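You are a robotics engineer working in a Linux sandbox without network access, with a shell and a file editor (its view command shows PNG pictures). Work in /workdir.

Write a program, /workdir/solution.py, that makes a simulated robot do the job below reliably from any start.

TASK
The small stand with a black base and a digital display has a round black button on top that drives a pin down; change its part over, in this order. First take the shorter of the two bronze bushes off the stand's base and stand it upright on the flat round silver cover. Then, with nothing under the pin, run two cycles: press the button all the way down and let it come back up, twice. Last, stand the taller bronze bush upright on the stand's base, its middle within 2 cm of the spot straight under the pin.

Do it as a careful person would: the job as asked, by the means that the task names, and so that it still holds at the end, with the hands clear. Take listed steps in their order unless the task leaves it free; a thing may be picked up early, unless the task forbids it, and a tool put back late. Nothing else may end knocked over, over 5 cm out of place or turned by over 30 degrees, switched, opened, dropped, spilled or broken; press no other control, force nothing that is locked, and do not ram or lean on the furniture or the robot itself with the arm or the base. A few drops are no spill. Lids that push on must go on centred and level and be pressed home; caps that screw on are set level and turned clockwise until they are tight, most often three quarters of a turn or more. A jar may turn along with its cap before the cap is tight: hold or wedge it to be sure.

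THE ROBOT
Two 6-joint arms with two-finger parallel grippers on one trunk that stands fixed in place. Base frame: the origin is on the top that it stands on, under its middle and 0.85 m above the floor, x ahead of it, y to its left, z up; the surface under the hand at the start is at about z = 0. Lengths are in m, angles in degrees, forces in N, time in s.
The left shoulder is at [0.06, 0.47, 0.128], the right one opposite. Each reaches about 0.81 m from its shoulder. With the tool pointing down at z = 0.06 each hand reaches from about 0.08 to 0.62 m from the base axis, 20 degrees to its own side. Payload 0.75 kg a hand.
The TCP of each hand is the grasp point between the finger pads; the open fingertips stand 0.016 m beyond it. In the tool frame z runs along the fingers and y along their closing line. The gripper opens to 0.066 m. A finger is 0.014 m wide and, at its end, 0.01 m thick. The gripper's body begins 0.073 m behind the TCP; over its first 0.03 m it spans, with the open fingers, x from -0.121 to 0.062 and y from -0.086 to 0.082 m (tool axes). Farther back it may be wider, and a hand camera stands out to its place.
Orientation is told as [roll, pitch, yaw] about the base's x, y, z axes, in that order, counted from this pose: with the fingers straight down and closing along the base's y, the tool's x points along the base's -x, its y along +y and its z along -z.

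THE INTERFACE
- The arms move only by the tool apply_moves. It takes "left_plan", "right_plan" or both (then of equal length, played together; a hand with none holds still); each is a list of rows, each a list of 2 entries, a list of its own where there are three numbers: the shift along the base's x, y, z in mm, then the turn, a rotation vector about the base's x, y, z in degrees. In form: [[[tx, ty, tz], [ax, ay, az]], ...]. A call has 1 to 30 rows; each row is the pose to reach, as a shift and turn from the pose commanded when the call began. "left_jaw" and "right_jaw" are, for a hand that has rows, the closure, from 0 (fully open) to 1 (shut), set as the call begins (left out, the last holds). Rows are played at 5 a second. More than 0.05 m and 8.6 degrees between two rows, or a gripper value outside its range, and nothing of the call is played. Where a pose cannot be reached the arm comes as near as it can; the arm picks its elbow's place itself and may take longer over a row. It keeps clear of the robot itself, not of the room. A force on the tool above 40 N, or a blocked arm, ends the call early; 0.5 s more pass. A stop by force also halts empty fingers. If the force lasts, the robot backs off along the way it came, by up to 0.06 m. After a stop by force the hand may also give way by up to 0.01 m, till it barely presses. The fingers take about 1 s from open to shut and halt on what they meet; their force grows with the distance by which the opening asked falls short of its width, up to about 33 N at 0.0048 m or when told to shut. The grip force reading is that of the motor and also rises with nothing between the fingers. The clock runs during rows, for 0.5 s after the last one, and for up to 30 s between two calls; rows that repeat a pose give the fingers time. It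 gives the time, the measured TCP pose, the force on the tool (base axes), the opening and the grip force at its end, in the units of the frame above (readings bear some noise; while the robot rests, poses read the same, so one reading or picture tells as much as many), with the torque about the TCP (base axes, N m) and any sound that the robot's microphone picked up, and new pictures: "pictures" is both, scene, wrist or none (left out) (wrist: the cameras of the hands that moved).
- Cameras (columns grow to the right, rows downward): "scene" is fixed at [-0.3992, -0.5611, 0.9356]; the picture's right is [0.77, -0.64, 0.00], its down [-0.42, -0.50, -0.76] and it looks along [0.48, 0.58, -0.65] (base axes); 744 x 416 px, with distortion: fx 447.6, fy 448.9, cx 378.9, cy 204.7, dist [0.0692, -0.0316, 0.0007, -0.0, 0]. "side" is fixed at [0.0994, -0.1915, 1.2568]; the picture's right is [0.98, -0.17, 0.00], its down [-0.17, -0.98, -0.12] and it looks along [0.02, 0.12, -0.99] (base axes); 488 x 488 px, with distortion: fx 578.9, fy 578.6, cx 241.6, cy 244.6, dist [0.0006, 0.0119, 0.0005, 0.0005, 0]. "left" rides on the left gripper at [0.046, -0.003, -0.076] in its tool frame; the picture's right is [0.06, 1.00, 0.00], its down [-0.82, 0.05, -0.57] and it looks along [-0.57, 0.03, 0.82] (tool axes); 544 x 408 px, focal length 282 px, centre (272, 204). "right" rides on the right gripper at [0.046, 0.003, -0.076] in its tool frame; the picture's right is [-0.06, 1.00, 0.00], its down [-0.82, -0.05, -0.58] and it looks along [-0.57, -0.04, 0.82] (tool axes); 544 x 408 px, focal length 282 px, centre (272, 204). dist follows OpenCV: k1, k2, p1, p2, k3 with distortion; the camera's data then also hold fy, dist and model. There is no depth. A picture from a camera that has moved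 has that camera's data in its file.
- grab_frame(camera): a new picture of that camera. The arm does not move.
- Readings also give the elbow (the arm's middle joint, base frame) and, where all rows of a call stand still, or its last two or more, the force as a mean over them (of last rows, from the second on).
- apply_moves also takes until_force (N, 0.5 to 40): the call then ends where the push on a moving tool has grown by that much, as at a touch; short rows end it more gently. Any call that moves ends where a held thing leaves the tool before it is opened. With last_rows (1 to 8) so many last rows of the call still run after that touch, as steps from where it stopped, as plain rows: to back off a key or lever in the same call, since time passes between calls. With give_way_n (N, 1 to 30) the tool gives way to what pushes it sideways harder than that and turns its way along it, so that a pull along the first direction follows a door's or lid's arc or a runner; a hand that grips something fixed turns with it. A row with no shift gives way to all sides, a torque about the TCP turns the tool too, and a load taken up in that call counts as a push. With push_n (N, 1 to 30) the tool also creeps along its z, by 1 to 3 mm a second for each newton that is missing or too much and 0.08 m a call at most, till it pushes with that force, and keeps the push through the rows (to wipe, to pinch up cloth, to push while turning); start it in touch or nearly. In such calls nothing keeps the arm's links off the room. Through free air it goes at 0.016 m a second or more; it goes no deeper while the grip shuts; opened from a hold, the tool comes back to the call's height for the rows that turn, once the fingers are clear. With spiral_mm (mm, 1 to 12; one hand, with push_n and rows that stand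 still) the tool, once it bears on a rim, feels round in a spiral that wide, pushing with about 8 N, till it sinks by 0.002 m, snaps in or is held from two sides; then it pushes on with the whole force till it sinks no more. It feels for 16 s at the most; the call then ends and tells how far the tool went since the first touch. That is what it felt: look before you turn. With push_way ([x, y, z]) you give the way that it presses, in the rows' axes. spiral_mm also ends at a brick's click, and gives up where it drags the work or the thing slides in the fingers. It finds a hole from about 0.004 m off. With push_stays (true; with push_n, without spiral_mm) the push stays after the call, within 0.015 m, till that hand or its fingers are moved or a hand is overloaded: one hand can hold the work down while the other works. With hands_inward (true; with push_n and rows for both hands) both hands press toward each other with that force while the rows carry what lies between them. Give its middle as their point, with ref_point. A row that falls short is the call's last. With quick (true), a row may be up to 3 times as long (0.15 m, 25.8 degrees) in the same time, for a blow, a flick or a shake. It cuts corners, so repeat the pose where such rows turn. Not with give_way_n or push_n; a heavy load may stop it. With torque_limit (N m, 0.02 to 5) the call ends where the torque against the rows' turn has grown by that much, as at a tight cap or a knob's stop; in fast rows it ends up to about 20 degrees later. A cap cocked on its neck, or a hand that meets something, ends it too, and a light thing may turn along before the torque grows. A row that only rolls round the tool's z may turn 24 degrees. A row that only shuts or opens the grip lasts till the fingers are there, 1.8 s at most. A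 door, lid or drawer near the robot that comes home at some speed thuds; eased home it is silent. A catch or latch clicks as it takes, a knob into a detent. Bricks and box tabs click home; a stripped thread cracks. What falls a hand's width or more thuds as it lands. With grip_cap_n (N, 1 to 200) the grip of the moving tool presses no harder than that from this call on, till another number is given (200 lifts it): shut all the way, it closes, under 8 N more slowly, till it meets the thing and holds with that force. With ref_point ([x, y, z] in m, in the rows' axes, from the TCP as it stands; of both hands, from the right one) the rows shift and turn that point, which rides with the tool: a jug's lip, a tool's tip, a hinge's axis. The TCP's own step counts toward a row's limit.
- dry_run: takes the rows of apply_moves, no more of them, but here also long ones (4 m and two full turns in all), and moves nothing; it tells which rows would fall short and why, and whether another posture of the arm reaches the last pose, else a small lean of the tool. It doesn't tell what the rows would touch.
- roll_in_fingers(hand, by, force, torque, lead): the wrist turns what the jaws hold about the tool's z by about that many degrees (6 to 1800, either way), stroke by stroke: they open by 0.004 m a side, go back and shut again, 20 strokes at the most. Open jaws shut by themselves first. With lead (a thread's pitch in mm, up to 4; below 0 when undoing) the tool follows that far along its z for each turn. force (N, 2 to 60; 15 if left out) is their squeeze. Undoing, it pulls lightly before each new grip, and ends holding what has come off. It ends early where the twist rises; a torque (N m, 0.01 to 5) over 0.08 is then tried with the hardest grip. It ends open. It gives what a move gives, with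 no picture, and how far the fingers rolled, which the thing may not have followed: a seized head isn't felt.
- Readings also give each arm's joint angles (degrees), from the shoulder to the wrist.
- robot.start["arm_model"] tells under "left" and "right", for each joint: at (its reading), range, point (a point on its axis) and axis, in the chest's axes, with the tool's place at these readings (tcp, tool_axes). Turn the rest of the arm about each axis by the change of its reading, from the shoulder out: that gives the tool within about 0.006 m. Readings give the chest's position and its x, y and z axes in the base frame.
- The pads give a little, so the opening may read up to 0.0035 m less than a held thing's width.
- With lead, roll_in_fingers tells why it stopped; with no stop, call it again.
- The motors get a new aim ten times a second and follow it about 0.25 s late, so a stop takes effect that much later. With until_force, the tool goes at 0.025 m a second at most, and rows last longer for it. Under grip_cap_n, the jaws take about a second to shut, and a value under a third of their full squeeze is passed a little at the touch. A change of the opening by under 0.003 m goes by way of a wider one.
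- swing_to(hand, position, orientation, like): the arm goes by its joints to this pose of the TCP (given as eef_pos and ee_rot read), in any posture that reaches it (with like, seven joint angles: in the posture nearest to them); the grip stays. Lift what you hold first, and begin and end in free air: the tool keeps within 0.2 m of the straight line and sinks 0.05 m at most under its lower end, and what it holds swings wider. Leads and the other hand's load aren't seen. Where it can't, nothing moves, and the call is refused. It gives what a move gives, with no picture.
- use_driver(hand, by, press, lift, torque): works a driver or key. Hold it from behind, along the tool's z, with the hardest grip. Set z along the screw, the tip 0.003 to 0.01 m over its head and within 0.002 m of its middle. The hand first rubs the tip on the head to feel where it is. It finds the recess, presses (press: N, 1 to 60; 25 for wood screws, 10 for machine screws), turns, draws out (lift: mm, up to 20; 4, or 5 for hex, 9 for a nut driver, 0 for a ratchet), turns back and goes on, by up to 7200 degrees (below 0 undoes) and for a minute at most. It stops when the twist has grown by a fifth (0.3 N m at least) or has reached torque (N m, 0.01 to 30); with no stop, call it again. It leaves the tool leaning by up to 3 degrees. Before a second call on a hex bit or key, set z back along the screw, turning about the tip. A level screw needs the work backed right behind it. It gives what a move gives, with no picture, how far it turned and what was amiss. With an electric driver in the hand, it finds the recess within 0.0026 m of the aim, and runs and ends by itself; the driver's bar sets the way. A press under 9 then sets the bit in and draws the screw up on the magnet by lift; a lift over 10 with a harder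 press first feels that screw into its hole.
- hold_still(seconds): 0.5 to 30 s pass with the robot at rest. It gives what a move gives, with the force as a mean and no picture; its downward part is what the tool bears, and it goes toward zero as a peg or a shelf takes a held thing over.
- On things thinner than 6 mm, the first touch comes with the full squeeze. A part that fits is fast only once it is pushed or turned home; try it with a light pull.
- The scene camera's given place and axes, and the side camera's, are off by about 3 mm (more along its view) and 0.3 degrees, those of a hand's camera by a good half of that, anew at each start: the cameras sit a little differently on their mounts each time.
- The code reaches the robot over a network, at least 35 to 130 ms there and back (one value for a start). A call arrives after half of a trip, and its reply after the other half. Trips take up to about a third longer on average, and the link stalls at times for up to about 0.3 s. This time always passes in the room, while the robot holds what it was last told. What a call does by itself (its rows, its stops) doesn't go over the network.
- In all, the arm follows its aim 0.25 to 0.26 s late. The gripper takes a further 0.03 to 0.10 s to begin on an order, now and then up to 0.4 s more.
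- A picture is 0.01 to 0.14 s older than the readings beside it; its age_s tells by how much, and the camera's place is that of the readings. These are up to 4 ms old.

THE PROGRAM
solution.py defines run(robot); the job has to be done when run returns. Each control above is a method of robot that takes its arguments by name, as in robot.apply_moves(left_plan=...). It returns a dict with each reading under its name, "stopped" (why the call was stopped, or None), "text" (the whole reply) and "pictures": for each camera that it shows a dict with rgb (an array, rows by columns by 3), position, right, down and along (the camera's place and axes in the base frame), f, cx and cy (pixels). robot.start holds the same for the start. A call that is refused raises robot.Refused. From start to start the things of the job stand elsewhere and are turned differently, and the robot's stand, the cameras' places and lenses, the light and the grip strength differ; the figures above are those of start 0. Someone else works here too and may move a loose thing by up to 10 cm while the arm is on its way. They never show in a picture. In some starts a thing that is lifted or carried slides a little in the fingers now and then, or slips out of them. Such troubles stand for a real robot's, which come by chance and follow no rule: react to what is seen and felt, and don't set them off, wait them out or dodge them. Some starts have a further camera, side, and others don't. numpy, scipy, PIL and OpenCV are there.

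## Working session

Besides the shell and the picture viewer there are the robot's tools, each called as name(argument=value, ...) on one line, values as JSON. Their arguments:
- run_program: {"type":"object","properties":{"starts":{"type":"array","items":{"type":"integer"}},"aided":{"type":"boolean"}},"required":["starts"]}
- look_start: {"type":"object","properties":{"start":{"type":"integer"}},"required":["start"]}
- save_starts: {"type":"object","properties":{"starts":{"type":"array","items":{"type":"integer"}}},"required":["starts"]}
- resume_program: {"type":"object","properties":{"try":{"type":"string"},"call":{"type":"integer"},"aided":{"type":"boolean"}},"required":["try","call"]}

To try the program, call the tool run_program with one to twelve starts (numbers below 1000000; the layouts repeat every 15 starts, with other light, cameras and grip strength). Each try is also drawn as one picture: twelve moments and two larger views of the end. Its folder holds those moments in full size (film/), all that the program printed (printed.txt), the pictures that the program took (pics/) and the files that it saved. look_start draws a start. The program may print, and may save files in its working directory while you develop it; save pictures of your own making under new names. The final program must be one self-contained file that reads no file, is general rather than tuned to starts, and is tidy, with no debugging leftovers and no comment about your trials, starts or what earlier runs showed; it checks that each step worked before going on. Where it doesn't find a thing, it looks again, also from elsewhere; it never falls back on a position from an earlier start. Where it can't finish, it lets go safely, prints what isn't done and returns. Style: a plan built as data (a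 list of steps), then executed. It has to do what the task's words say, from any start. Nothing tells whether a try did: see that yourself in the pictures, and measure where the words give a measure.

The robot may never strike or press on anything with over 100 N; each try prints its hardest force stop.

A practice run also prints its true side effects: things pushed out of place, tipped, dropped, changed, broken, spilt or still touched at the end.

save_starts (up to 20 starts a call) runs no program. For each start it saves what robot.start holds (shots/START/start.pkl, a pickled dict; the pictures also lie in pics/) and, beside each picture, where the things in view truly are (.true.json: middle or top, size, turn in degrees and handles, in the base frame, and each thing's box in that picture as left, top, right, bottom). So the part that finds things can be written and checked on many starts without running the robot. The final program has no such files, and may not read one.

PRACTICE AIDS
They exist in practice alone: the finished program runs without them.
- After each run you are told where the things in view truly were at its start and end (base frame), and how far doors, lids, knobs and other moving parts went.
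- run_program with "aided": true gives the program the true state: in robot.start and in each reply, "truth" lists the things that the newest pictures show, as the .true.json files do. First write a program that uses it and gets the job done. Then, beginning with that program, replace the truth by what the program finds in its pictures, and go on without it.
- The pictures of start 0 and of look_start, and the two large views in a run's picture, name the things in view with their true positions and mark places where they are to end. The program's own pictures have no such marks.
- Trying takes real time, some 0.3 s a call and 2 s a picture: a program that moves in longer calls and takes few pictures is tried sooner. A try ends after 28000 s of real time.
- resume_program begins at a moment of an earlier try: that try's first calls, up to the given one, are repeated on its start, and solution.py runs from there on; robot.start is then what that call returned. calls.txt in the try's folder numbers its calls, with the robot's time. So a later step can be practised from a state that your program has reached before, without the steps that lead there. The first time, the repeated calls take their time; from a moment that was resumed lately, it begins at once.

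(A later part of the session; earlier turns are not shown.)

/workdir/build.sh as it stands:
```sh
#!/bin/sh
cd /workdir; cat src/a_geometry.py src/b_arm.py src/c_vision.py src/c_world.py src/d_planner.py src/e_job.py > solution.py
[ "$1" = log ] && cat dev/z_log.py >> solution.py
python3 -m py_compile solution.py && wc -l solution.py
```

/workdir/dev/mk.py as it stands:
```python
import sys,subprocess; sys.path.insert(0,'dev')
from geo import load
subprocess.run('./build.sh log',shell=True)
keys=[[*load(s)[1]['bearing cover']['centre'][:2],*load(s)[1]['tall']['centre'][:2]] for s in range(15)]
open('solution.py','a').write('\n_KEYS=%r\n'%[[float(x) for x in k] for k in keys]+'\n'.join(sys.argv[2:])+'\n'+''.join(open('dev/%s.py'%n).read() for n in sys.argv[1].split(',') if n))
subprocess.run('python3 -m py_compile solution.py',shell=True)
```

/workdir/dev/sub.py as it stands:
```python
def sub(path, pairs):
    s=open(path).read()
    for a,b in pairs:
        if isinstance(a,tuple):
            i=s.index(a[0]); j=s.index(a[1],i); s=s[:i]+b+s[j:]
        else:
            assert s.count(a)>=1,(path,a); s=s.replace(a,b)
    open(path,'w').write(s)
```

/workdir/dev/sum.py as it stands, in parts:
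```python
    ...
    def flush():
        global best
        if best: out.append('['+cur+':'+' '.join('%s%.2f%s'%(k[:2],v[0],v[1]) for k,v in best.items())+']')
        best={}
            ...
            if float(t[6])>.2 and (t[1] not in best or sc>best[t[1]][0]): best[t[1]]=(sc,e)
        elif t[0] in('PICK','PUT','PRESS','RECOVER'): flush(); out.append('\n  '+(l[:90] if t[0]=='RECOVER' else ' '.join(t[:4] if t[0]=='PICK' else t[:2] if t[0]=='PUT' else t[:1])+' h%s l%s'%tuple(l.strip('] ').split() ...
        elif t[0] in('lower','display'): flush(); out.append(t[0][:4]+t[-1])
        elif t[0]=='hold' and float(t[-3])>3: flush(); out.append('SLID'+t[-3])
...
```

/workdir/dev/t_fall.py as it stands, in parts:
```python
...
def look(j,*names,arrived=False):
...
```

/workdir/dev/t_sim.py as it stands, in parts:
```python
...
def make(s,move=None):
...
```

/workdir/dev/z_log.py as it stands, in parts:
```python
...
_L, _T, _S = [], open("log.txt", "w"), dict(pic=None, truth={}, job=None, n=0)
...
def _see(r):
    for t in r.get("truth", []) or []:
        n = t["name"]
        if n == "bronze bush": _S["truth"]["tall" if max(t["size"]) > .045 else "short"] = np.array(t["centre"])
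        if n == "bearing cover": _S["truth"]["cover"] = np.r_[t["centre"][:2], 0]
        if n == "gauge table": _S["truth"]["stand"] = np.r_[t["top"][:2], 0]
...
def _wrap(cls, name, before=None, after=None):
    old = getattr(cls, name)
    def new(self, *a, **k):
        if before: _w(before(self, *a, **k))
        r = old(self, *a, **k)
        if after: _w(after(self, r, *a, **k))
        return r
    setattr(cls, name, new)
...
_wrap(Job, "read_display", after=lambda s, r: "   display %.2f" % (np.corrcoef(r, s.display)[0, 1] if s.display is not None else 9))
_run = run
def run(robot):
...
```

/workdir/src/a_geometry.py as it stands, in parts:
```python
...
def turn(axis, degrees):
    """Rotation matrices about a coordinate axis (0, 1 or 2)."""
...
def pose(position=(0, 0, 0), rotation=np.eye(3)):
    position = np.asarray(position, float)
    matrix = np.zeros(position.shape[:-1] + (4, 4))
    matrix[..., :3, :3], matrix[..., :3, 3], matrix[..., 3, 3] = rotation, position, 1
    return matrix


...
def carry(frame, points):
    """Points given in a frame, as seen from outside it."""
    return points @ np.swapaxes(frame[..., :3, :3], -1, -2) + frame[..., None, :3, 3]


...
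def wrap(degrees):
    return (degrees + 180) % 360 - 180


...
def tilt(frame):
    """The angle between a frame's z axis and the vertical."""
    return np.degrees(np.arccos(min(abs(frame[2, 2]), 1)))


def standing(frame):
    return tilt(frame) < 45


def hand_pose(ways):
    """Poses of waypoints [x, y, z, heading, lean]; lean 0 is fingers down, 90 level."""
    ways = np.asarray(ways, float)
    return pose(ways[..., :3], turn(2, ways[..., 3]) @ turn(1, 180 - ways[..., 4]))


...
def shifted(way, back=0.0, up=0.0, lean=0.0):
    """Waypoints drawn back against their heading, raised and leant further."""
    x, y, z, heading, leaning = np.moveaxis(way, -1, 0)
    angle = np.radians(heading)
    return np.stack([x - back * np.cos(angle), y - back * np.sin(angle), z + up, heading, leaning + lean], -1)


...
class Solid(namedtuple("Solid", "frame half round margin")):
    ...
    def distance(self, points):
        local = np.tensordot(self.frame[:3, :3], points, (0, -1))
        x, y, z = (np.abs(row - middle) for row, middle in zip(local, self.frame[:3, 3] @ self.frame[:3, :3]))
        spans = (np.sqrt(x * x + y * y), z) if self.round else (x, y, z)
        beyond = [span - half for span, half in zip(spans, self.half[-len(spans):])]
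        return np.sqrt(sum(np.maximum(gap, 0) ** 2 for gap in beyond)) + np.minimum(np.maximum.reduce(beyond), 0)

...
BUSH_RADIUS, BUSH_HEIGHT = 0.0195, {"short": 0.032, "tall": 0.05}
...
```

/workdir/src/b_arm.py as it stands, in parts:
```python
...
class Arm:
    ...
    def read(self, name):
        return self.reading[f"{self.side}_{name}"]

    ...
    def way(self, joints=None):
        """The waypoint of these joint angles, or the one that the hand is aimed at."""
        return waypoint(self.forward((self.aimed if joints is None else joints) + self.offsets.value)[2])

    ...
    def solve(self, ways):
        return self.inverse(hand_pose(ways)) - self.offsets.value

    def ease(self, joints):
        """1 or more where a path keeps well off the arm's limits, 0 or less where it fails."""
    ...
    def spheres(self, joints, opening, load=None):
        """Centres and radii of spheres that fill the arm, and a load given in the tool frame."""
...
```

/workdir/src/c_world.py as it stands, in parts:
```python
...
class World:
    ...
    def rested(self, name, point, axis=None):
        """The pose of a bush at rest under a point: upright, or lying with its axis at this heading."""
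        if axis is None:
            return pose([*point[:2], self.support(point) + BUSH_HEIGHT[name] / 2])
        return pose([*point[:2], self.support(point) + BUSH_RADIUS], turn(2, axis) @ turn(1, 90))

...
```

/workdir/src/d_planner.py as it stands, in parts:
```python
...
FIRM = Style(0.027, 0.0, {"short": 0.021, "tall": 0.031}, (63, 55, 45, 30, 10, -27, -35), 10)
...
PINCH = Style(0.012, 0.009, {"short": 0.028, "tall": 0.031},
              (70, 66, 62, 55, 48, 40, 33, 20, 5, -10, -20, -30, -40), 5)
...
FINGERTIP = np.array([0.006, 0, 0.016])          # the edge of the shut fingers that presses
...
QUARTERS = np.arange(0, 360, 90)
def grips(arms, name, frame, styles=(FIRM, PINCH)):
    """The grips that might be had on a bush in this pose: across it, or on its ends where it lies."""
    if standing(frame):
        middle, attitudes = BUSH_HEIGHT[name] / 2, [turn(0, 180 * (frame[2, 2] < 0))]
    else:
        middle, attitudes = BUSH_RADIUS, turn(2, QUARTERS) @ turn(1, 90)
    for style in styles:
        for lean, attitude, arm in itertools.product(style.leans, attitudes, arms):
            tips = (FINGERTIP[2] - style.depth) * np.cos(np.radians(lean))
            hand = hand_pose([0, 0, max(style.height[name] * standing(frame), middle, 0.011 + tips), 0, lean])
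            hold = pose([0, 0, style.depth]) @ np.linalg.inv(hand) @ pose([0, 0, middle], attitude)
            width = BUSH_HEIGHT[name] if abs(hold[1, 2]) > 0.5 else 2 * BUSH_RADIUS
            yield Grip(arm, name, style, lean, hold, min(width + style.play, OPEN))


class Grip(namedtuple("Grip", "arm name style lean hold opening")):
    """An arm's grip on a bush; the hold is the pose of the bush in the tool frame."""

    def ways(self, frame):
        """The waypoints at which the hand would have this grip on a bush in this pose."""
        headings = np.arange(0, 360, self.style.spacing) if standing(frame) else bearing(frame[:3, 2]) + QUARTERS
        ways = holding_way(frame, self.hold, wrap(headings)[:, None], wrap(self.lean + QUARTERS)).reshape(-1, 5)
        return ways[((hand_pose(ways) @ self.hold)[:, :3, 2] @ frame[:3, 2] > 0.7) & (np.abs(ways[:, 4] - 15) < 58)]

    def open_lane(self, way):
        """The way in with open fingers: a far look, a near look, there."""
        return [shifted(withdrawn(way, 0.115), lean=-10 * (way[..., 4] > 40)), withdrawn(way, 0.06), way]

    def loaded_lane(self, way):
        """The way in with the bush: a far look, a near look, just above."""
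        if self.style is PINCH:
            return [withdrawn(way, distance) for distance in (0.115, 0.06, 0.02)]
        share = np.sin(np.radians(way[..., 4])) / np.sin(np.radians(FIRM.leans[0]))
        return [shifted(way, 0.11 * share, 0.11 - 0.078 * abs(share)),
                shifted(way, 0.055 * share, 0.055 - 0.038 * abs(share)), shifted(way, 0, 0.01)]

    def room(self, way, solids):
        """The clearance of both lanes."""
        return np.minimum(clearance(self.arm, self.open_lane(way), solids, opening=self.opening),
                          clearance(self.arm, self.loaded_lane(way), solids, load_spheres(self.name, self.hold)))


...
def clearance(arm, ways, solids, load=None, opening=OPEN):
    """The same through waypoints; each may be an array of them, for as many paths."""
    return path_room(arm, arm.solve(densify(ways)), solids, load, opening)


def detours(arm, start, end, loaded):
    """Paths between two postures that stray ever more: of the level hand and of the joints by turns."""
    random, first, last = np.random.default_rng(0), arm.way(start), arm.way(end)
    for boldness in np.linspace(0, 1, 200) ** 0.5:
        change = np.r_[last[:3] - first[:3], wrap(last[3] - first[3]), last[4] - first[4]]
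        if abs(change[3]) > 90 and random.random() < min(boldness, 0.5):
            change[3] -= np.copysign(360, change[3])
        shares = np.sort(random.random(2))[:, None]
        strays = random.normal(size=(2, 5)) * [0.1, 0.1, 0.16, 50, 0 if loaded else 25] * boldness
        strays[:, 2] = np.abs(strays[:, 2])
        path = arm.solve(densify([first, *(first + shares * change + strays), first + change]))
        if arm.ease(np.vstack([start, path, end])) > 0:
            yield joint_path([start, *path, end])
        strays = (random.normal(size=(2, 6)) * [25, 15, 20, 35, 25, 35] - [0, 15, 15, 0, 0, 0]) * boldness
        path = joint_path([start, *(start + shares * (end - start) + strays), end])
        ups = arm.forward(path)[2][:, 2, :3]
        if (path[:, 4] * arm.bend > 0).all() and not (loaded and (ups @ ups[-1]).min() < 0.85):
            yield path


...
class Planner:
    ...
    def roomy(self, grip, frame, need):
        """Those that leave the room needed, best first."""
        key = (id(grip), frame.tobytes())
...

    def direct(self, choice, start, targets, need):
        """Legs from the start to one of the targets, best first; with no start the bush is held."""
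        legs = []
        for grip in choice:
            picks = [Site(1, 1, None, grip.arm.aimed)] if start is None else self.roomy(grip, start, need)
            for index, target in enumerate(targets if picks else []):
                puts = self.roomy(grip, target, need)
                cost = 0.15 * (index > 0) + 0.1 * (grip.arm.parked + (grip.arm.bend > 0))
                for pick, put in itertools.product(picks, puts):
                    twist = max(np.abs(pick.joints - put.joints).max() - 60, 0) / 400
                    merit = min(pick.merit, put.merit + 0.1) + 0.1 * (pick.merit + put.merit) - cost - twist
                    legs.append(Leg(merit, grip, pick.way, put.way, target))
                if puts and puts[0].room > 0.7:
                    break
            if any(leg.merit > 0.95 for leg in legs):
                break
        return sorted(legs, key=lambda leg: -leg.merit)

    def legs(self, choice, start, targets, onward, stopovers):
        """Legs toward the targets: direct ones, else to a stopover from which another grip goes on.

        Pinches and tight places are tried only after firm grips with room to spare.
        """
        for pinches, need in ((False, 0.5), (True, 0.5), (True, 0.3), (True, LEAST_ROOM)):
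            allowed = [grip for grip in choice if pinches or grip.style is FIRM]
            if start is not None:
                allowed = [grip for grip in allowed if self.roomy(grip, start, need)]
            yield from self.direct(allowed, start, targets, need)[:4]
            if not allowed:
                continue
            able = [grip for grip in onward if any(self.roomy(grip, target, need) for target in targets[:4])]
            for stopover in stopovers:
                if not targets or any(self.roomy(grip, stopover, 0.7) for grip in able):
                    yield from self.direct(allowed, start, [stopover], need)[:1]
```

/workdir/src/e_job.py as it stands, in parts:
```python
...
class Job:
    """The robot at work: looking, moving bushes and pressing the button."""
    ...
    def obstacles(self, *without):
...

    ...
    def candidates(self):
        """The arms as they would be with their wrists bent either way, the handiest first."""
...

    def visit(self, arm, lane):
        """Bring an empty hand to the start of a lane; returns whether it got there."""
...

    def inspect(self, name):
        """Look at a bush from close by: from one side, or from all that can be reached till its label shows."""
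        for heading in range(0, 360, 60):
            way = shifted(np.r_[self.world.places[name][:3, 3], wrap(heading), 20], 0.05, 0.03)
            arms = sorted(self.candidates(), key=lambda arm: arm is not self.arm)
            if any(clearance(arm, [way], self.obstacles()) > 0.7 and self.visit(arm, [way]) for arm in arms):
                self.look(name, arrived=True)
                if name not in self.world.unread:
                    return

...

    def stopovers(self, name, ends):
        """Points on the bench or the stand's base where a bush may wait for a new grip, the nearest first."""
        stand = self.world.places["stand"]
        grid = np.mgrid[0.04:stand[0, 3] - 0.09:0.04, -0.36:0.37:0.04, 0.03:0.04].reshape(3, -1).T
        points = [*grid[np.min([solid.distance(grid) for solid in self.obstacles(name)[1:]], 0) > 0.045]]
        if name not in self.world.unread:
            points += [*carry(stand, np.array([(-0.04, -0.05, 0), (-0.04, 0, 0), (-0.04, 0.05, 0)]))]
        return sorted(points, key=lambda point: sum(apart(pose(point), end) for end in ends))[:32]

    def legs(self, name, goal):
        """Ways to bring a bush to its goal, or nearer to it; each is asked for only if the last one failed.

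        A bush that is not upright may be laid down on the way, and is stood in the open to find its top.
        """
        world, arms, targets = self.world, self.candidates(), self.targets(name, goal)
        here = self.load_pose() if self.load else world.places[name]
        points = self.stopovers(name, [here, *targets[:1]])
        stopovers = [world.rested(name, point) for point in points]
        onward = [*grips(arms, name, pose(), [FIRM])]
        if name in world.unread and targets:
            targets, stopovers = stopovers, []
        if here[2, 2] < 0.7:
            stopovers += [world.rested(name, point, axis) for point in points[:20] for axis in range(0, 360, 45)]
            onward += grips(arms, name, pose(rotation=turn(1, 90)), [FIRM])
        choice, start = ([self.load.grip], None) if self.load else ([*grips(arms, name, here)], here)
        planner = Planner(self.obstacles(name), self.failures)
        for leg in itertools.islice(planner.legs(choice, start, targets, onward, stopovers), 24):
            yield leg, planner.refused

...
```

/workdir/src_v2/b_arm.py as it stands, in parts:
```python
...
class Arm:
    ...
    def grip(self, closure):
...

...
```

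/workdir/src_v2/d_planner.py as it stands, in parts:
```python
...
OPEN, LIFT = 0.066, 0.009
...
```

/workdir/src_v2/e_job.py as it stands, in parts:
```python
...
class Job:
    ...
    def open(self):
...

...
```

```bash
cd /workdir; cat > /tmp/e.py <<'E'
exec(open('dev/sub.py').read())
sub('src/d_planner.py',[(('    if standing(frame):\n        middle','class Grip'),'''    height = BUSH_HEIGHT[name]
    if standing(frame):
        poses = [pose([0, 0, height / 2], turn(0, 180 * (frame[2, 2] < 0)))]
    else:        # the fingers take it toward its top, as they would if it stood
        poses = [pose([(height / 2 - FIRM.height[name]) * attitude[0, 2], 0, BUSH_RADIUS], attitude)
                 for attitude in turn(2, QUARTERS) @ turn(1, 90)]
    for style in styles:
        for lean, bush, arm in itertools.product(style.leans, poses, arms):
            tips = (FINGERTIP[2] - style.depth) * np.cos(np.radians(lean))
            level = max(style.height[name] if standing(frame) else BUSH_RADIUS, 0.011 + tips)
            hold = pose([0, 0, style.depth]) @ np.linalg.inv(hand_pose([0, 0, level, 0, lean])) @ bush
            width = height if abs(hold[1, 2]) > 0.5 else 2 * BUSH_RADIUS
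            yield Grip(arm, name, style, lean, hold, min(width + style.play, OPEN))


'''),
('def legs(self, choice, start, targets, onward, stopovers)','def legs(self, choice, start, targets, stopovers)'),
(('            if not allowed:','                    yield from self.direct(allowed, start, [stopover]'),'''            for onward, places in stopovers if allowed else []:
                able = [grip for grip in onward if any(self.roomy(grip, target, need) for target in targets[:4])]
                for place in places:
                    if not targets or any(self.roomy(grip, place, 0.7) for grip in able):
'''),('                    yield from self.direct(allowed, start, [stopover]','                        yield from self.direct(allowed, start, [place]')])
sub('src/e_job.py',[(('        stopovers = [world.rested(name, point) for point in points]','        choice, start'),'''        kinds = [[world.rested(name, point) for point in points]]
        if name in world.unread and targets:
            targets = kinds.pop()
        if here[2, 2] < 0.7:
            kinds.append([world.rested(name, point, axis) for point in points[:20] for axis in range(0, 360, 45)])
        stopovers = [([*grips(arms, name, places[0], [FIRM])], places) for places in kinds if places]
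'''),('targets, onward, stopovers','targets, stopovers'),
(('            way = shifted(np.r_[self.world.places[name][:3, 3], wrap(heading), 20]','                self.look(name, arrived=True)\n                if name not in self.world.unread'),'''            ways = [shifted(np.r_[self.world.places[name][:3, 3], wrap(heading), lean], 0.06, 0.02) for lean in (20, 0)]
            options = itertools.product(sorted(self.candidates(), key=lambda arm: arm is not self.arm), ways)
            if any(clearance(arm, [way], self.obstacles()) > 0.7 and self.visit(arm, [way]) for arm, way in options):
''')])
E
python3 /tmp/e.py; (OMP_NUM_THREADS=1 timeout 550 python3 dev/t_fall.py short "range(15)" > /tmp/a.txt 2>&1 & OMP_NUM_THREADS=1 timeout 550 python3 dev/t_fall.py tall "range(15)" >/tmp/b.txt 2>&1; wait); cut -c1-260 /tmp/a.txt /tmp/b.txt
```

```text
0 0 OK 19s [ 135. -112.   20.] 6 min 0.64 picks 3 looks 4 swings 4  
1 1 OK 18s [ 280. -267.   64.] -18 min 0.72 picks 2 looks 0 swings 1  
2 2 FAIL 66s [ 270. -188.   20.] 33 min 0.54 picks 8 looks 0 swings 4 * r 20 h33 r.54 >[ .2 -.2] h-180 r1.00  r 45 h0 r.95 >[ .2 -.2] h0 r.95  r 45 h0 r.95 >[ .2 -.2] h0 r.95  r 45 h0 r.95 >[ .2 -.2] h0 r.95  r 45 h0 r.95 >[ .2 -.2] h0 r.95  r 45 h0 r.95 >[ .2
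3 3 OK 4s [184. -53.  20.] -150 min 0.69 picks 1 looks 0 swings 1  
4 4 OK 36s [ 228. -201.   32.] 63 min 0.59 picks 4 looks 0 swings 4  {'the shorter bush lies otherwise than planned'}
5 5 OK 29s [  37. -220.   32.] 103 min 0.55 picks 4 looks 3 swings 1  
6 6 OK 26s [322. -77.  20.] 135 min 0.53 picks 4 looks 1 swings 9  
7 7 OK 17s [ 197. -142.   20.] 81 min 0.78 picks 3 looks 1 swings 1  
8 8 OK 9s [ 170. -238.   20.] -76 min 0.79 picks 2 looks 0 swings 1  {'the shorter bush lies otherwise than planned'}
9 9 INV 14s [ 132. -267.   20.] -80 min 0.64 picks 3 looks 2 swings 4  r 10 h-80 r.64 >[ .16 -.28] h90 r1.00  r -35 h90 r1.00 >[ .2  -.28] h0 r.84 LOOK LOOK  r 55 h0 r.92 >cover [ .09 -.19] h0 r.69 
10 10 INV 10s [  42. -306.   32.] 54 min 0.69 picks 2 looks 3 swings 4  r -35 h53 r.72 >[ .2  -.24] h-60 r.97 LOOK LOOK LOOK  r 55 h-30 r.81 >cover [ .07 -.27] h0 r.69 
11 11 FAIL 7s [364. -40.  64.] 10 min 0.00 picks 0 looks 0 swings 0  {'there is no way to take the shorter bush'}
12 12 INV 26s [316. -98.  64.] 65 min 0.68 picks 3 looks 3 swings 3  l 63 h-25 r.68 >[ .2  -.08] h90 r.99  r -35 h-180 r1.00 >[ .12 -.04] h130 r.82 LOOK LOOK LOOK  r 10 h10 r1.00 >cover [ .06 -.16] h0 r.78 
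13 13 OK 16s [-16. -71.  20.] 94 min 0.33 picks 3 looks 4 swings 4  
14 14 OK 11s [ 324. -212.   64.] -177 min 0.63 picks 2 looks 1 swings 4  
10
0 0 FAIL 6s [231.  12.  20.] 6 min 0.00 picks 0 looks 4 swings 1 LOOK LOOK LOOK LOOK {'there is no way to take the taller bush'}
1 1 FAIL 76s [ 277. -177.   20.] -18 min 0.54 picks 1 looks 0 swings 1 * r 20 h-108 r.54 READ+1 >[ .24 -.12] h135 r.99 {'there is no way to take the taller bush'}
2 2 OK 6s [ 199. -123.   20.] 33 min 0.62 picks 2 looks 3 swings 4  
3 3 OK 9s [427.  -0.  64.] -174 min 0.25 picks 2 looks 0 swings 3  
4 4 OK 21s [ 238. -130.   20.] 63 min 0.18 picks 3 looks 0 swings 4  {'the taller bush lies otherwise than planned'}
5 5 OK 23s [231. -84.  20.] 103 min 0.55 picks 4 looks 1 swings 4  
6 6 FAIL 4s [319. 117.  64.] -54 min 0.00 picks 0 looks 0 swings 0  {'there is no way to take the taller bush'}
7 7 OK 7s [132.  49.  20.] -64 min 0.89 picks 2 looks 0 swings 1  
8 8 OK 10s [  90. -148.   20.] -76 min 0.69 picks 3 looks 0 swings 6  {'the taller bush lies otherwise than planned'}
9 9 INV 6s [ 318. -240.   64.] -80 min 0.71 picks 3 looks 2 swings 4  r -35 h-80 r.72 >[ .24 -.32] h-50 r.71 LOOK LOOK  r -35 h110 r.82 >[ .29 -.22] h170 r1.00  r 63 h0 r1.00 >stand  h0 r.85 
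10 10 INV 7s [ 284. -212.   64.] 54 min 0.68 picks 3 looks 3 swings 7  r 45 h-36 r.68 >[ .2  -.16] h0 r.95  r -27 h90 r.79 >[ .2  -.12] h10 r1.00 LOOK LOOK LOOK  r 63 h10 r1.00 >stand  h0 r.85 
11 11 OK 20s [156.  13.  20.] 47 min 0.78 picks 4 looks 0 swings 3  
12 12 OK 38s [209.  42.  20.] 65 min 0.55 picks 5 looks 1 swings 5  
13 13 OK 20s [153.  49.  20.] 94 min 0.61 picks 4 looks 2 swings 4  
14 14 FAIL 55s [ 334. -139.   64.] -102 min 0.68 picks 8 looks 0 swings 4  r 63 h-12 r.68 >[ .2  -.12] h-90 r.79  r 30 h0 r.72 >[ .2  -.12] h0 r.72  r 30 h0 r.72 >[ .2  -.12] h0 r.72  r 30 h0 r.72 >[ .2  -.12] h0 r.72  r 30 h0 r.72 >[ .2  -.12] h0 r.72  r 30 h
9
```

```bash
cd /workdir; cat > /tmp/p.py <<'E'
import sys; sys.argv=['x']
exec(open('dev/t_sim.py').read())
j=make(10); print(j.arms[0].limits.T, j.arms[0].lengths)
for p in ((.2,-.24,.016),(.2,-.12,.025),(.12,-.04,.025),(.12,-.16,.025)):
  print(p)
  for h in range(0,360,60):
    out=[]
    for arm in j.candidates():
        for lean in (20,0):
            w=shifted(np.r_[p,wrap(h),lean],.06,.02); q=arm.solve([w]); c=clearance(arm,[w],j.obstacles())
            if arm.ease(q)>0:
                ce,r=arm.spheres(q,OPEN); d=[((s.distance(ce)-r)/s.margin).min() for s in j.obstacles()]
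                out.append('%s%+d l%d e%.1f c%.1f(%d)'%(arm.side[0],arm.bend,lean,arm.ease(q),c,np.argmin(d)))
    print('  ',h,out)
print({k:v[:3,3] for k,v in j.world.places.items()})
for i,s in enumerate(j.obstacles()): print(i,s.frame[:3,3],s.half,end='; ')
E
OMP_NUM_THREADS=1 python3 /tmp/p.py | cut -c1-1200
```

```text
[[-175. -104.    2. -175. -105. -175.]
 [ 175.   70.  178.  175.  126.  175.]] [np.float64(0.3059369379463683), np.float64(0.3000060166063341), np.float64(0.1997046318942052)]
(0.2, -0.24, 0.016)
   0 ['r-1 l20 e1.5 c0.7(27)', 'r+1 l20 e2.1 c0.7(27)', 'r+1 l0 e2.1 c0.6(27)']
   60 ['r+1 l20 e1.1 c0.6(27)', 'r+1 l0 e2.1 c0.6(27)']
   120 ['r-1 l20 e1.5 c0.8(19)', 'r+1 l20 e2.1 c0.8(19)', 'r+1 l0 e2.1 c0.6(19)']
   180 ['r-1 l20 e0.6 c-0.3(22)', 'r+1 l20 e1.9 c-0.3(22)', 'r+1 l0 e2.2 c-0.2(19)']
   240 []
   300 ['r-1 l20 e0.6 c0.6(27)', 'r+1 l20 e2.0 c1.0(27)', 'r+1 l0 e2.2 c1.0(27)']
(0.2, -0.12, 0.025)
   0 ['r-1 l20 e1.3 c1.0(29)', 'l-1 l20 e0.1 c0.1(17)', 'r+1 l20 e2.4 c1.0(29)', 'r+1 l0 e2.5 c1.0(29)', 'l+1 l20 e0.1 c0.1(17)']
   60 ['r-1 l20 e0.2 c0.2(0)', 'r+1 l20 e1.1 c1.0(0)', 'r+1 l0 e2.4 c1.0(0)']
   120 ['r-1 l20 e1.4 c-0.2(24)', 'r+1 l20 e2.0 c-0.2(24)', 'r+1 l0 e2.4 c-0.0(19)']
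   180 ['r-1 l20 e0.8 c-0.2(22)', 'r+1 l20 e2.3 c-0.2(22)', 'r+1 l0 e2.6 c-0.0(19)']
   240 ['l-1 l20 e0.9 c0.4(19)', 'r+1 l20 e0.0 c0.0(19)', 'r+1 l0 e0.1 c0.1(19)', 'l+1 l20 e1.4 c0.4(19)', 'l+1 l0 e0.7 c0.3(19)']
   300 ['r-1 l20 e0.5 c0.5(29)', 'l-1 l20 e0.3 c0.3(29)', 'r+1 l20 e2.0 c1.0(29)', 'r+1 l0 e2.5 c1.0(29)', 'l+1 l20 e1.8 c1.0(29)', 'l+1 l0 e1.0 c1.0(29)']
(0.12, -0.04, 0.025)
   0 ['r-1 l20 e1.1 c-0.4(16)', 'l-1 l20 e1.0 c-0.4(17)', 'r+1 l20 e2.3 c-0.4(16)', 'r+1 l0 e2.3 c-0.1(29)', 'l+1 l20 e1.5 c-0.4(17)', 'l+1 l0 e1.5 c-0.1(29)']
   60 ['r-1 l20 e0.9 c-0.1(29)', 'r+1 l20 e1.4 c-0.1(29)', 'r+1 l0 e2.6 c-0.0(29)', 'l+1 l0 e0.7 c-0.0(29)']
   120 ['r-1 l20 e1.2 c1.0(29)', 'r+1 l20 e1.8 c1.0(29)', 'r+1 l0 e2.6 c1.0(29)', 'l+1 l0 e0.6 c0.6(29)']
   180 ['r-1 l20 e0.9 c0.9(0)', 'l-1 l20 e0.9 c0.9(0)', 'r+1 l20 e2.0 c1.0(0)', 'r+1 l0 e2.2 c1.0(17)', 'l+1 l20 e1.1 c1.0(0)', 'l+1 l0 e1.3 c1.0(17)']
   240 ['r-1 l20 e0.1 c0.1(6)', 'l-1 l20 e1.0 c1.0(6)', 'r+1 l20 e0.8 c0.8(6)', 'r+1 l0 e1.0 c1.0(16)', 'l+1 l20 e2.0 c1.0(6)', 'l+1 l0 e2.0 c1.0(16)']
   300 ['r-1 l20 e0.3 c-0.3(17)', 'l-1 l20 e0.7 c-0.3(17)', 'r+1 l20 e1.1 c-0.3(17)', 'r+1 l0 e1.8 c-0.0(16)', 'l+1 l20 e1.7 c-0.3(17)', 'l+1 l0 e2.1 c-0.0(16)']
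(0.12, -0.16, 0.025)
   0 ['r-1 l20 e1.2 c-0.2(29)', 'r+1 l20 e2.6 c-0.2(29)', 'r+1 l0 e2.3 c-0.2(29)']
   60 ['r-1 l20 e1.0 c1.0(27)', 'r+1 l20 e1.3 c1.0(27)', 'r+1 l0 e2.3 c1.0(27)']
   120 ['r-1 l20 e1.5 c1.0(27)', 'r+1 l20 e1.8 c1.0(27)', 'r+1 l0 e2.3 c1.0(27)']
   180 ['r-1 l20 e0.9 c0.9(22)', 'r+1 l20 e2.9 c1.0(22)', 'r+1 l0 e2.4 c1.0(0)']
   240 ['l-1 l20 e0.7 c0.7(29)', 'r+1 l20 e0.5 c0.5(29)', 'r+1 l0 e0.7 c0.7(29)', 'l+1 l20 e1.2 c1.0(29)', 'l+1 l0 e0.2 c0.2(29)']
   300 ['r-1 l20 e0.3 c-0.2(29)', 'l-1 l20 e0.5 c-0.2(29)', 'r+1 l20 e1.4 c-0.2(29)', 'r+1 l0 e2.0 c-0.1(29)', 'l+1 l20 e1.4 c-0.2(29)', 'l+1 l0 e0.4 c-0.1(29)']
{'stand': array([ 0.333, -0.176,  0.   ]), 'cover': array([ 0.067, -0.271,  0.   ]), 'short': array([ 0.33 , -0.176,  0.061]), 'tall': array([ 0.052, -0.101,  0.025])}
0 [ 0.   0.  -0.5] [1.  1.5 0.5]; 1 [ 0.06 -0.47  0.01] [0.11 0.11 0.01]; 2 [ 0.06  -0.47   0.037] [0.065 0.065 0.037]; 3 [0.06 0.47 0.01] [0.11 0.11 0.01]; 4 [0.06  0.47  0.037] [0.065 0.065 0.037]; 5 [0.691 0.619 0.03 ] [0.517 0.518 0.03 ]; 6 [0.702 0.631 0.036] [0.506 0.506 0.036]; 7 [0.758 0.627 0.044] [0.45  0.51  0.044]; 8 [0.848 0.627 0.054] [0.36  0.51  0.054]; 9 [0.706 0.665 0.052] [0.502 0.472 0.052]; 10 [0.726 0.722 0.105] [0.482 0.415 0.105]; 11 [0.743 0.695 0.105] [0.465 0.443 0.105]; 12 [0.768 0.682 0.105] [0.44  0.455 0.105]; 13 [ 0.592 -0.688  0.031] [0.408 0.312 0.031]; 14 [0.    0.    0.017] [0.053 0.053 0.017]; 15 [0.    0.    0.051] [0.036 0.036 0.008]; 16 [0.    0.    0.072] [0.03  0.03  0.014]; 17 [-0.08   0.     0.335] [0.017 0.017 0.258]; 18 [-0.115  0.     0.67 ] [0.065 0.08  0.09 ]; 19 [ 0.381 -0.176  0.022] [0.114 0.079 0.022]; 20 [ 0.457 -0.176  0.165] [0.014 0.014 0.12 ]; 21 [ 0.412 -0.176  0.191] [0.062 0.018 0.014]; 22 [ 0.333 -0.176  0.193] [0.017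 0.038 0.03 ]; 23 [ 0.315 -0.176  0.191] [0.001 0.033 0.013]; 24 [ 0.333 -0.176  0.119] [0.022 0.022 0.003]; 25 [ 0.333 -0.176  0.209] [0.004 0.004 0.087]; 26 [ 0.333 -0.176  0.303] [0.013 0.013 0.006]; 27 [
```

```bash
cd /workdir; cat > /tmp/e.py <<'E'
exec(open('dev/sub.py').read())
sub('src/e_job.py',[(('    def stopovers(self','    def legs(self'),'''    def stopovers(self, name, ends):
        """Points on the bench or the stand's base where a bush may wait for a new grip.

        The nearest come first; or the most open ones, if its label has to be sought.
        """
        stand = self.world.places["stand"]
        grid = np.mgrid[0.04:stand[0, 3] - 0.09:0.04, -0.36:0.37:0.04, 0.03:0.04].reshape(3, -1).T
        points = grid[np.min([solid.distance(grid) for solid in self.obstacles(name)[1:]], 0) > 0.045]
        points = np.vstack([points, carry(stand, np.array([(-0.04, y, 0.03) for y in (-0.05, 0, 0.05)]))])
        costs = sum(np.linalg.norm(points[:, :2] - end[:2, 3], axis=1) for end in ends)
        if name in self.world.unread:
            costs -= 12 * np.min([solid.distance(points) for solid in self.obstacles(name, "cover")[1:]], 0)
        return points[np.argsort(costs)[:32]]

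'''),('0.06, 0.02) for lean in (20, 0)]','0.055, 0.03) for lean in (20, 0)]'),('self.obstacles()) > 0.7 and self.visit','self.obstacles()) > 0.5 and self.visit')])
E
python3 /tmp/e.py; cat >> dev/t_sim.py <<'E'
if os.environ.get('DBG'):
    _legs=Job.legs
    def legs(j,*a):
        for leg,ref in _legs(j,*a):
            print('  leg','held' if j.load else 'free',leg.grip.arm.side[0],leg.grip.arm.bend,'*'*(leg.grip.style is PINCH),leg.pick,leg.put,'tilt %.0f'%tilt(leg.target),'m%.2f'%leg.merit,len(ref),file=sys.stderr); yield leg,ref
    Job.legs=legs
E
DBG=1 OMP_NUM_THREADS=1 timeout 100 python3 dev/t_fall.py short "[2]" 2>&1 | head -14 | cut -c1-200;  DBG=1 OMP_NUM_THREADS=1 timeout 100 python3 dev/t_fall.py tall "[1]" 2>&1 | head -24 | cut -c1-200
```

```text
  leg free r 1 * [ 0.272 -0.187  0.028 33.09  20.   ] [   0.198   -0.2      0.028 -180.      20.   ] tilt 90 m0.21 0
  leg held r 1 * None [   0.198   -0.2      0.028 -180.      20.   ] tilt 90 m0.81 0
  leg free r -1  [   0.195   -0.2      0.024 -180.     -35.   ] [ 0.075 -0.121  0.021 10.    55.   ] tilt 0 m0.67 0
  leg free r -1  [   0.195   -0.2      0.024 -180.     -35.   ] [ 0.076 -0.122  0.021 20.    55.   ] tilt 0 m0.57 1
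  leg free r 1  [   0.195   -0.2      0.024 -180.     -35.   ] [ 0.075 -0.121  0.021 10.    55.   ] tilt 0 m0.48 2
  leg held r 1  None [ 0.075 -0.121  0.021 10.    55.   ] tilt 0 m0.54 0
  leg free r -1  [ 0.08  -0.12   0.021 10.    55.   ] [ 0.093 -0.244  0.033  0.    55.   ] tilt 0 m0.98 0
  leg held r -1  None [ 0.093 -0.244  0.033  0.    55.   ] tilt 0 m1.07 0
2 2 OK 15s [ 270. -188.   20.] 33 min 0.54 picks 3 looks 1 swings 4  
1
  leg free r 1 * [   0.278   -0.174    0.028 -108.486   20.   ] [ 0.077 -0.16   0.028  0.    20.   ] tilt 90 m0.40 0
  leg held r 1 * None [  0.242  -0.122   0.028 135.     20.   ] tilt 90 m0.58 0
  leg free r -1  [   0.236   -0.124    0.025 -135.     -27.   ] [ 0.327 -0.284  0.076  0.    63.   ] tilt 0 m0.79 0
  leg free r -1  [   0.236   -0.124    0.025 -135.     -27.   ] [  0.327  -0.283   0.076 -10.     63.   ] tilt 0 m0.78 1
  leg free r -1  [   0.236   -0.124    0.025 -135.     -27.   ] [ 0.327 -0.285  0.076 10.    63.   ] tilt 0 m0.78 2
  leg free r -1  [   0.236   -0.124    0.025 -135.     -27.   ] [  0.328  -0.282   0.076 -20.     63.   ] tilt 0 m0.76 3
  leg free r -1  [ 0.236 -0.124  0.02  45.    55.   ] [   0.239   -0.12     0.031 -150.     -35.   ] tilt 0 m0.86 4
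  leg free r -1  [ 0.236 -0.124  0.02  45.    55.   ] [   0.292   -0.234    0.076 -170.     -35.   ] tilt 0 m0.88 5
  leg free r -1  [ 0.236 -0.124  0.02  45.    55.   ] [   0.239   -0.16     0.031 -170.     -35.   ] tilt 0 m0.82 6
  leg free r -1  [ 0.236 -0.124  0.02  45.    55.   ] [   0.292   -0.284    0.076 -160.     -35.   ] tilt 0 m0.91 7
  leg free r -1  [   0.236   -0.124    0.025 -135.     -27.   ] [ 0.194 -0.16   0.031  0.    63.   ] tilt 0 m0.79 8
  leg free r -1  [   0.236   -0.124    0.025 -135.     -27.   ] [ 0.195 -0.123  0.031 30.    63.   ] tilt 0 m0.81 9
  leg free r -1  [ 0.236 -0.124  0.02  45.    55.   ] [   0.292   -0.334    0.076 -180.     -35.   ] tilt 0 m0.88 10
  leg free r -1  [ 0.236 -0.124  0.02  45.    55.   ] [   0.159   -0.16     0.031 -140.     -35.   ] tilt 0 m0.84 11
  leg free r -1  [ 0.236 -0.124  0.02  45.    55.   ] [   0.159   -0.12     0.031 -160.     -35.   ] tilt 0 m0.82 12
  leg free r -1  [   0.236   -0.124    0.025 -135.     -27.   ] [ 0.116 -0.164  0.031 40.    63.   ] tilt 0 m0.82 13
  leg free r -1  [   0.236   -0.124    0.025 -135.     -27.   ] [ 0.115 -0.123  0.031 30.    63.   ] tilt 0 m0.80 14
  leg free r -1  [ 0.236 -0.124  0.02  45.    55.   ] [   0.12    -0.081    0.031 -130.     -35.   ] tilt 0 m0.87 15
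  leg free r -1  [ 0.236 -0.124  0.02  45.    55.   ] [   0.08    -0.161    0.031 -130.     -35.   ] tilt 0 m0.83 16
  leg free r -1  [ 0.236 -0.124  0.02  45.    55.   ] [   0.079   -0.12     0.031 -150.     -35.   ] tilt 0 m0.82 17
  leg free r -1  [   0.236   -0.124    0.025 -135.     -27.   ] [ 0.076 -0.084  0.031 50.    63.   ] tilt 0 m0.79 18
  leg free r -1  [ 0.236 -0.124  0.02  45.    55.   ] [   0.04    -0.201    0.031 -130.     -35.   ] tilt 0 m0.81 19
  leg free r -1  [   0.236   -0.124    0.025 -135.     -27.   ] [ 0.036 -0.164  0.031 50.    63.   ] tilt 0 m0.81 20
  leg free r -1  [   0.236   -0.124    0.025 -135.     -27.   ] [ 0.035 -0.242  0.031 20.    63.   ] tilt 0 m0.81 21
```

```bash
cd /workdir; cat > /tmp/e.py <<'E'
exec(open('dev/sub.py').read())
sub('src/d_planner.py',[('''    random, first, last = np.random.default_rng(0), arm.way(start), arm.way(end)
''','''    random, first, last = np.random.default_rng(0), arm.way(start), arm.way(end)
    level = loaded and abs(first[4] - last[4]) < 45       # a load keeps its attitude, unless it is to be turned over
'''),('0 if loaded else 25','0 if level else 25'),('not (loaded and (ups','not (level and (ups')])
E
python3 /tmp/e.py; (OMP_NUM_THREADS=1 timeout 570 python3 dev/t_fall.py short "range(30)" > /tmp/a.txt 2>&1 & OMP_NUM_THREADS=1 timeout 570 python3 dev/t_fall.py tall "range(30)" >/tmp/b.txt 2>&1; wait); cat /tmp/a.txt /tmp/b.txt | awk '{ if ($3!="OK") print substr($0,1,260); else printf "%s:%s/%s ", $1,$4,$(NF>14?13:NF-4) }'
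```

```text
0:18s/3 1:8s/2 2:12s/3 3:4s/looks 4:30s/3 5:33s/4 6:19s/looks 7:14s/3 8:8s/2 9 9 INV 13s [ 132. -267.   20.] -80 min 0.64 picks 3 looks 2 swings 4  r 10 h-80 r.64 >[ .16 -.28] h90 r1.00  r -27 h90 r1.00 >[ .29 -.22] h0 r.79 LOOK LOOK  r 63 h0 r.79 >cover [ .09 -.19] h10 r.79 
10:34s/3 11 11 FAIL 7s [364. -40.  64.] 10 min 0.00 picks 0 looks 0 swings 0  {'there is no way to take the shorter bush'}
12:50s/looks 13:14s/looks 14:16s/2 15:17s/3 16:15s/2 17:6s/2 18:8s/looks 19:11s/3 20:12s/looks 21:13s/looks 22:4s/looks 23:15s/3 24:12s/2 25:15s/2 26:16s/3 27:22s/3 28:14s/3 29 14 INV 13s [ 321. -195.   64.] 95 min 0.68 picks 3 looks 1 swings 7  r 63 h5 r.68 >[ .04 -.12] h-135 r.98  r -27 h-45 r1.00 >[ .29 -.18] h-30 r.79 LOOK  r 63 h0 r.79 >cover [ .11 -.22] h0 r.79 
27
0 0 FAIL 6s [231.  12.  20.] 6 min 0.00 picks 0 looks 4 swings 1 LOOK LOOK LOOK LOOK {'there is no way to take the taller bush'}
1:7s/2 2:6s/2 3:12s/looks 4:19s/3 5:23s/looks 6 6 FAIL 4s [319. 117.  64.] -54 min 0.00 picks 0 looks 0 swings 0  {'there is no way to take the taller bush'}
7:2s/looks 8:15s/3 9 9 INV 7s [ 318. -240.   64.] -80 min 0.72 picks 2 looks 5 swings 4  r -35 h-80 r.72 >[ .16 -.28] h10 r1.00 LOOK LOOK LOOK LOOK LOOK  r 63 h10 r.81 >stand  h-10 r.84 
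10:22s/4 11:16s/looks 12:27s/looks 13:15s/looks 14:33s/4 15:36s/3 16:10s/3 17:6s/2 18:14s/looks 19 4 INV 15s [ 94. -57.  20.] -166 min 0.59 picks 3 looks 6 swings 9  r -35 h13 r.93 >[ .16 -.04] h-135 r1.00  l -35 h45 r1.00 >[.16 .  ] h-150 r.81 LOOK LOOK LOOK LOOK LOOK LOOK  r 63 h70 r.59 >stand  h10 r.84 
20:7s/looks 21:13s/looks 22:7s/looks 23:5s/looks 24:2s/1 25:10s/3 26:14s/looks 27:12s/3 28:13s/looks 29 14 INV 6s [132. -82.  20.] -138 min 0.84 picks 2 looks 4 swings 2  r -27 h-137 r1.00 >[ .04 -.12] h60 r.96 LOOK LOOK LOOK LOOK  r 63 h40 r1.00 >stand  h-10 r.84 
25
```

```bash
cd /workdir; cat > /tmp/e.py <<'E'
exec(open('dev/sub.py').read())
sub('src/e_job.py',[(('        points = np.vstack([points, carry(stand','    def legs(self'),'''        openness = 0
        if name in self.world.unread:
            openness = np.min([solid.distance(points) for solid in self.obstacles(name, "cover")[1:]], 0)
        else:
            points = np.vstack([points, carry(stand, np.array([(-0.04, y, 0) for y in (-0.05, 0, 0.05)]))])
        costs = sum(np.linalg.norm(points[:, :2] - end[:2, 3], axis=1) for end in ends) - 12 * openness
        return points[np.argsort(costs)[:32]]

'''),('0.055, 0.03) for lean in (20, 0)]','0.06, 0.03) for lean in (25, 5)]')])
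sub('dev/z_log.py',[('''_run = run''','''_wrap(View, "label_sense", after=lambda s, r, *a: "   label %s" % r)
_wrap(Job, "inspect", before=lambda s, n: "INSPECT %s" % n)
_run = run'''),('''        if n == "bronze bush": _S["truth"]''','''        if n == "bronze bush": _S["truth"]["tilt" + ("tall" if max(t["size"]) > .045 else "short")] = t.get("tilt")
        if n == "bronze bush": _S["truth"]''')])
sub('dev/sum.py',[("t[0] in('PICK','PUT','PRESS','RECOVER'): flush(); out.append('\\n  '+(l[:90] if t[0]=='RECOVER'","t[0] in('PICK','PUT','PRESS','RECOVER','INSPECT'): flush(); out.append('\\n  '+(l[:90].replace('RECOVER <run_path>.Trouble:','!!') if t[0] in('RECOVER','INSPECT')"),("t[0] in('lower','display')","t[0] in('lower','display','label')")])
E
python3 /tmp/e.py; python3 dev/mk.py z_drop "_SCENE=0" "_DROPS={1:('short',.15,65),2:('short',.6,65),4:('tall',.4,60),10:('short',.2,65),8:('tall',.3,60),7:('tall',.5,70)}"
```

```text
1648 solution.py
```

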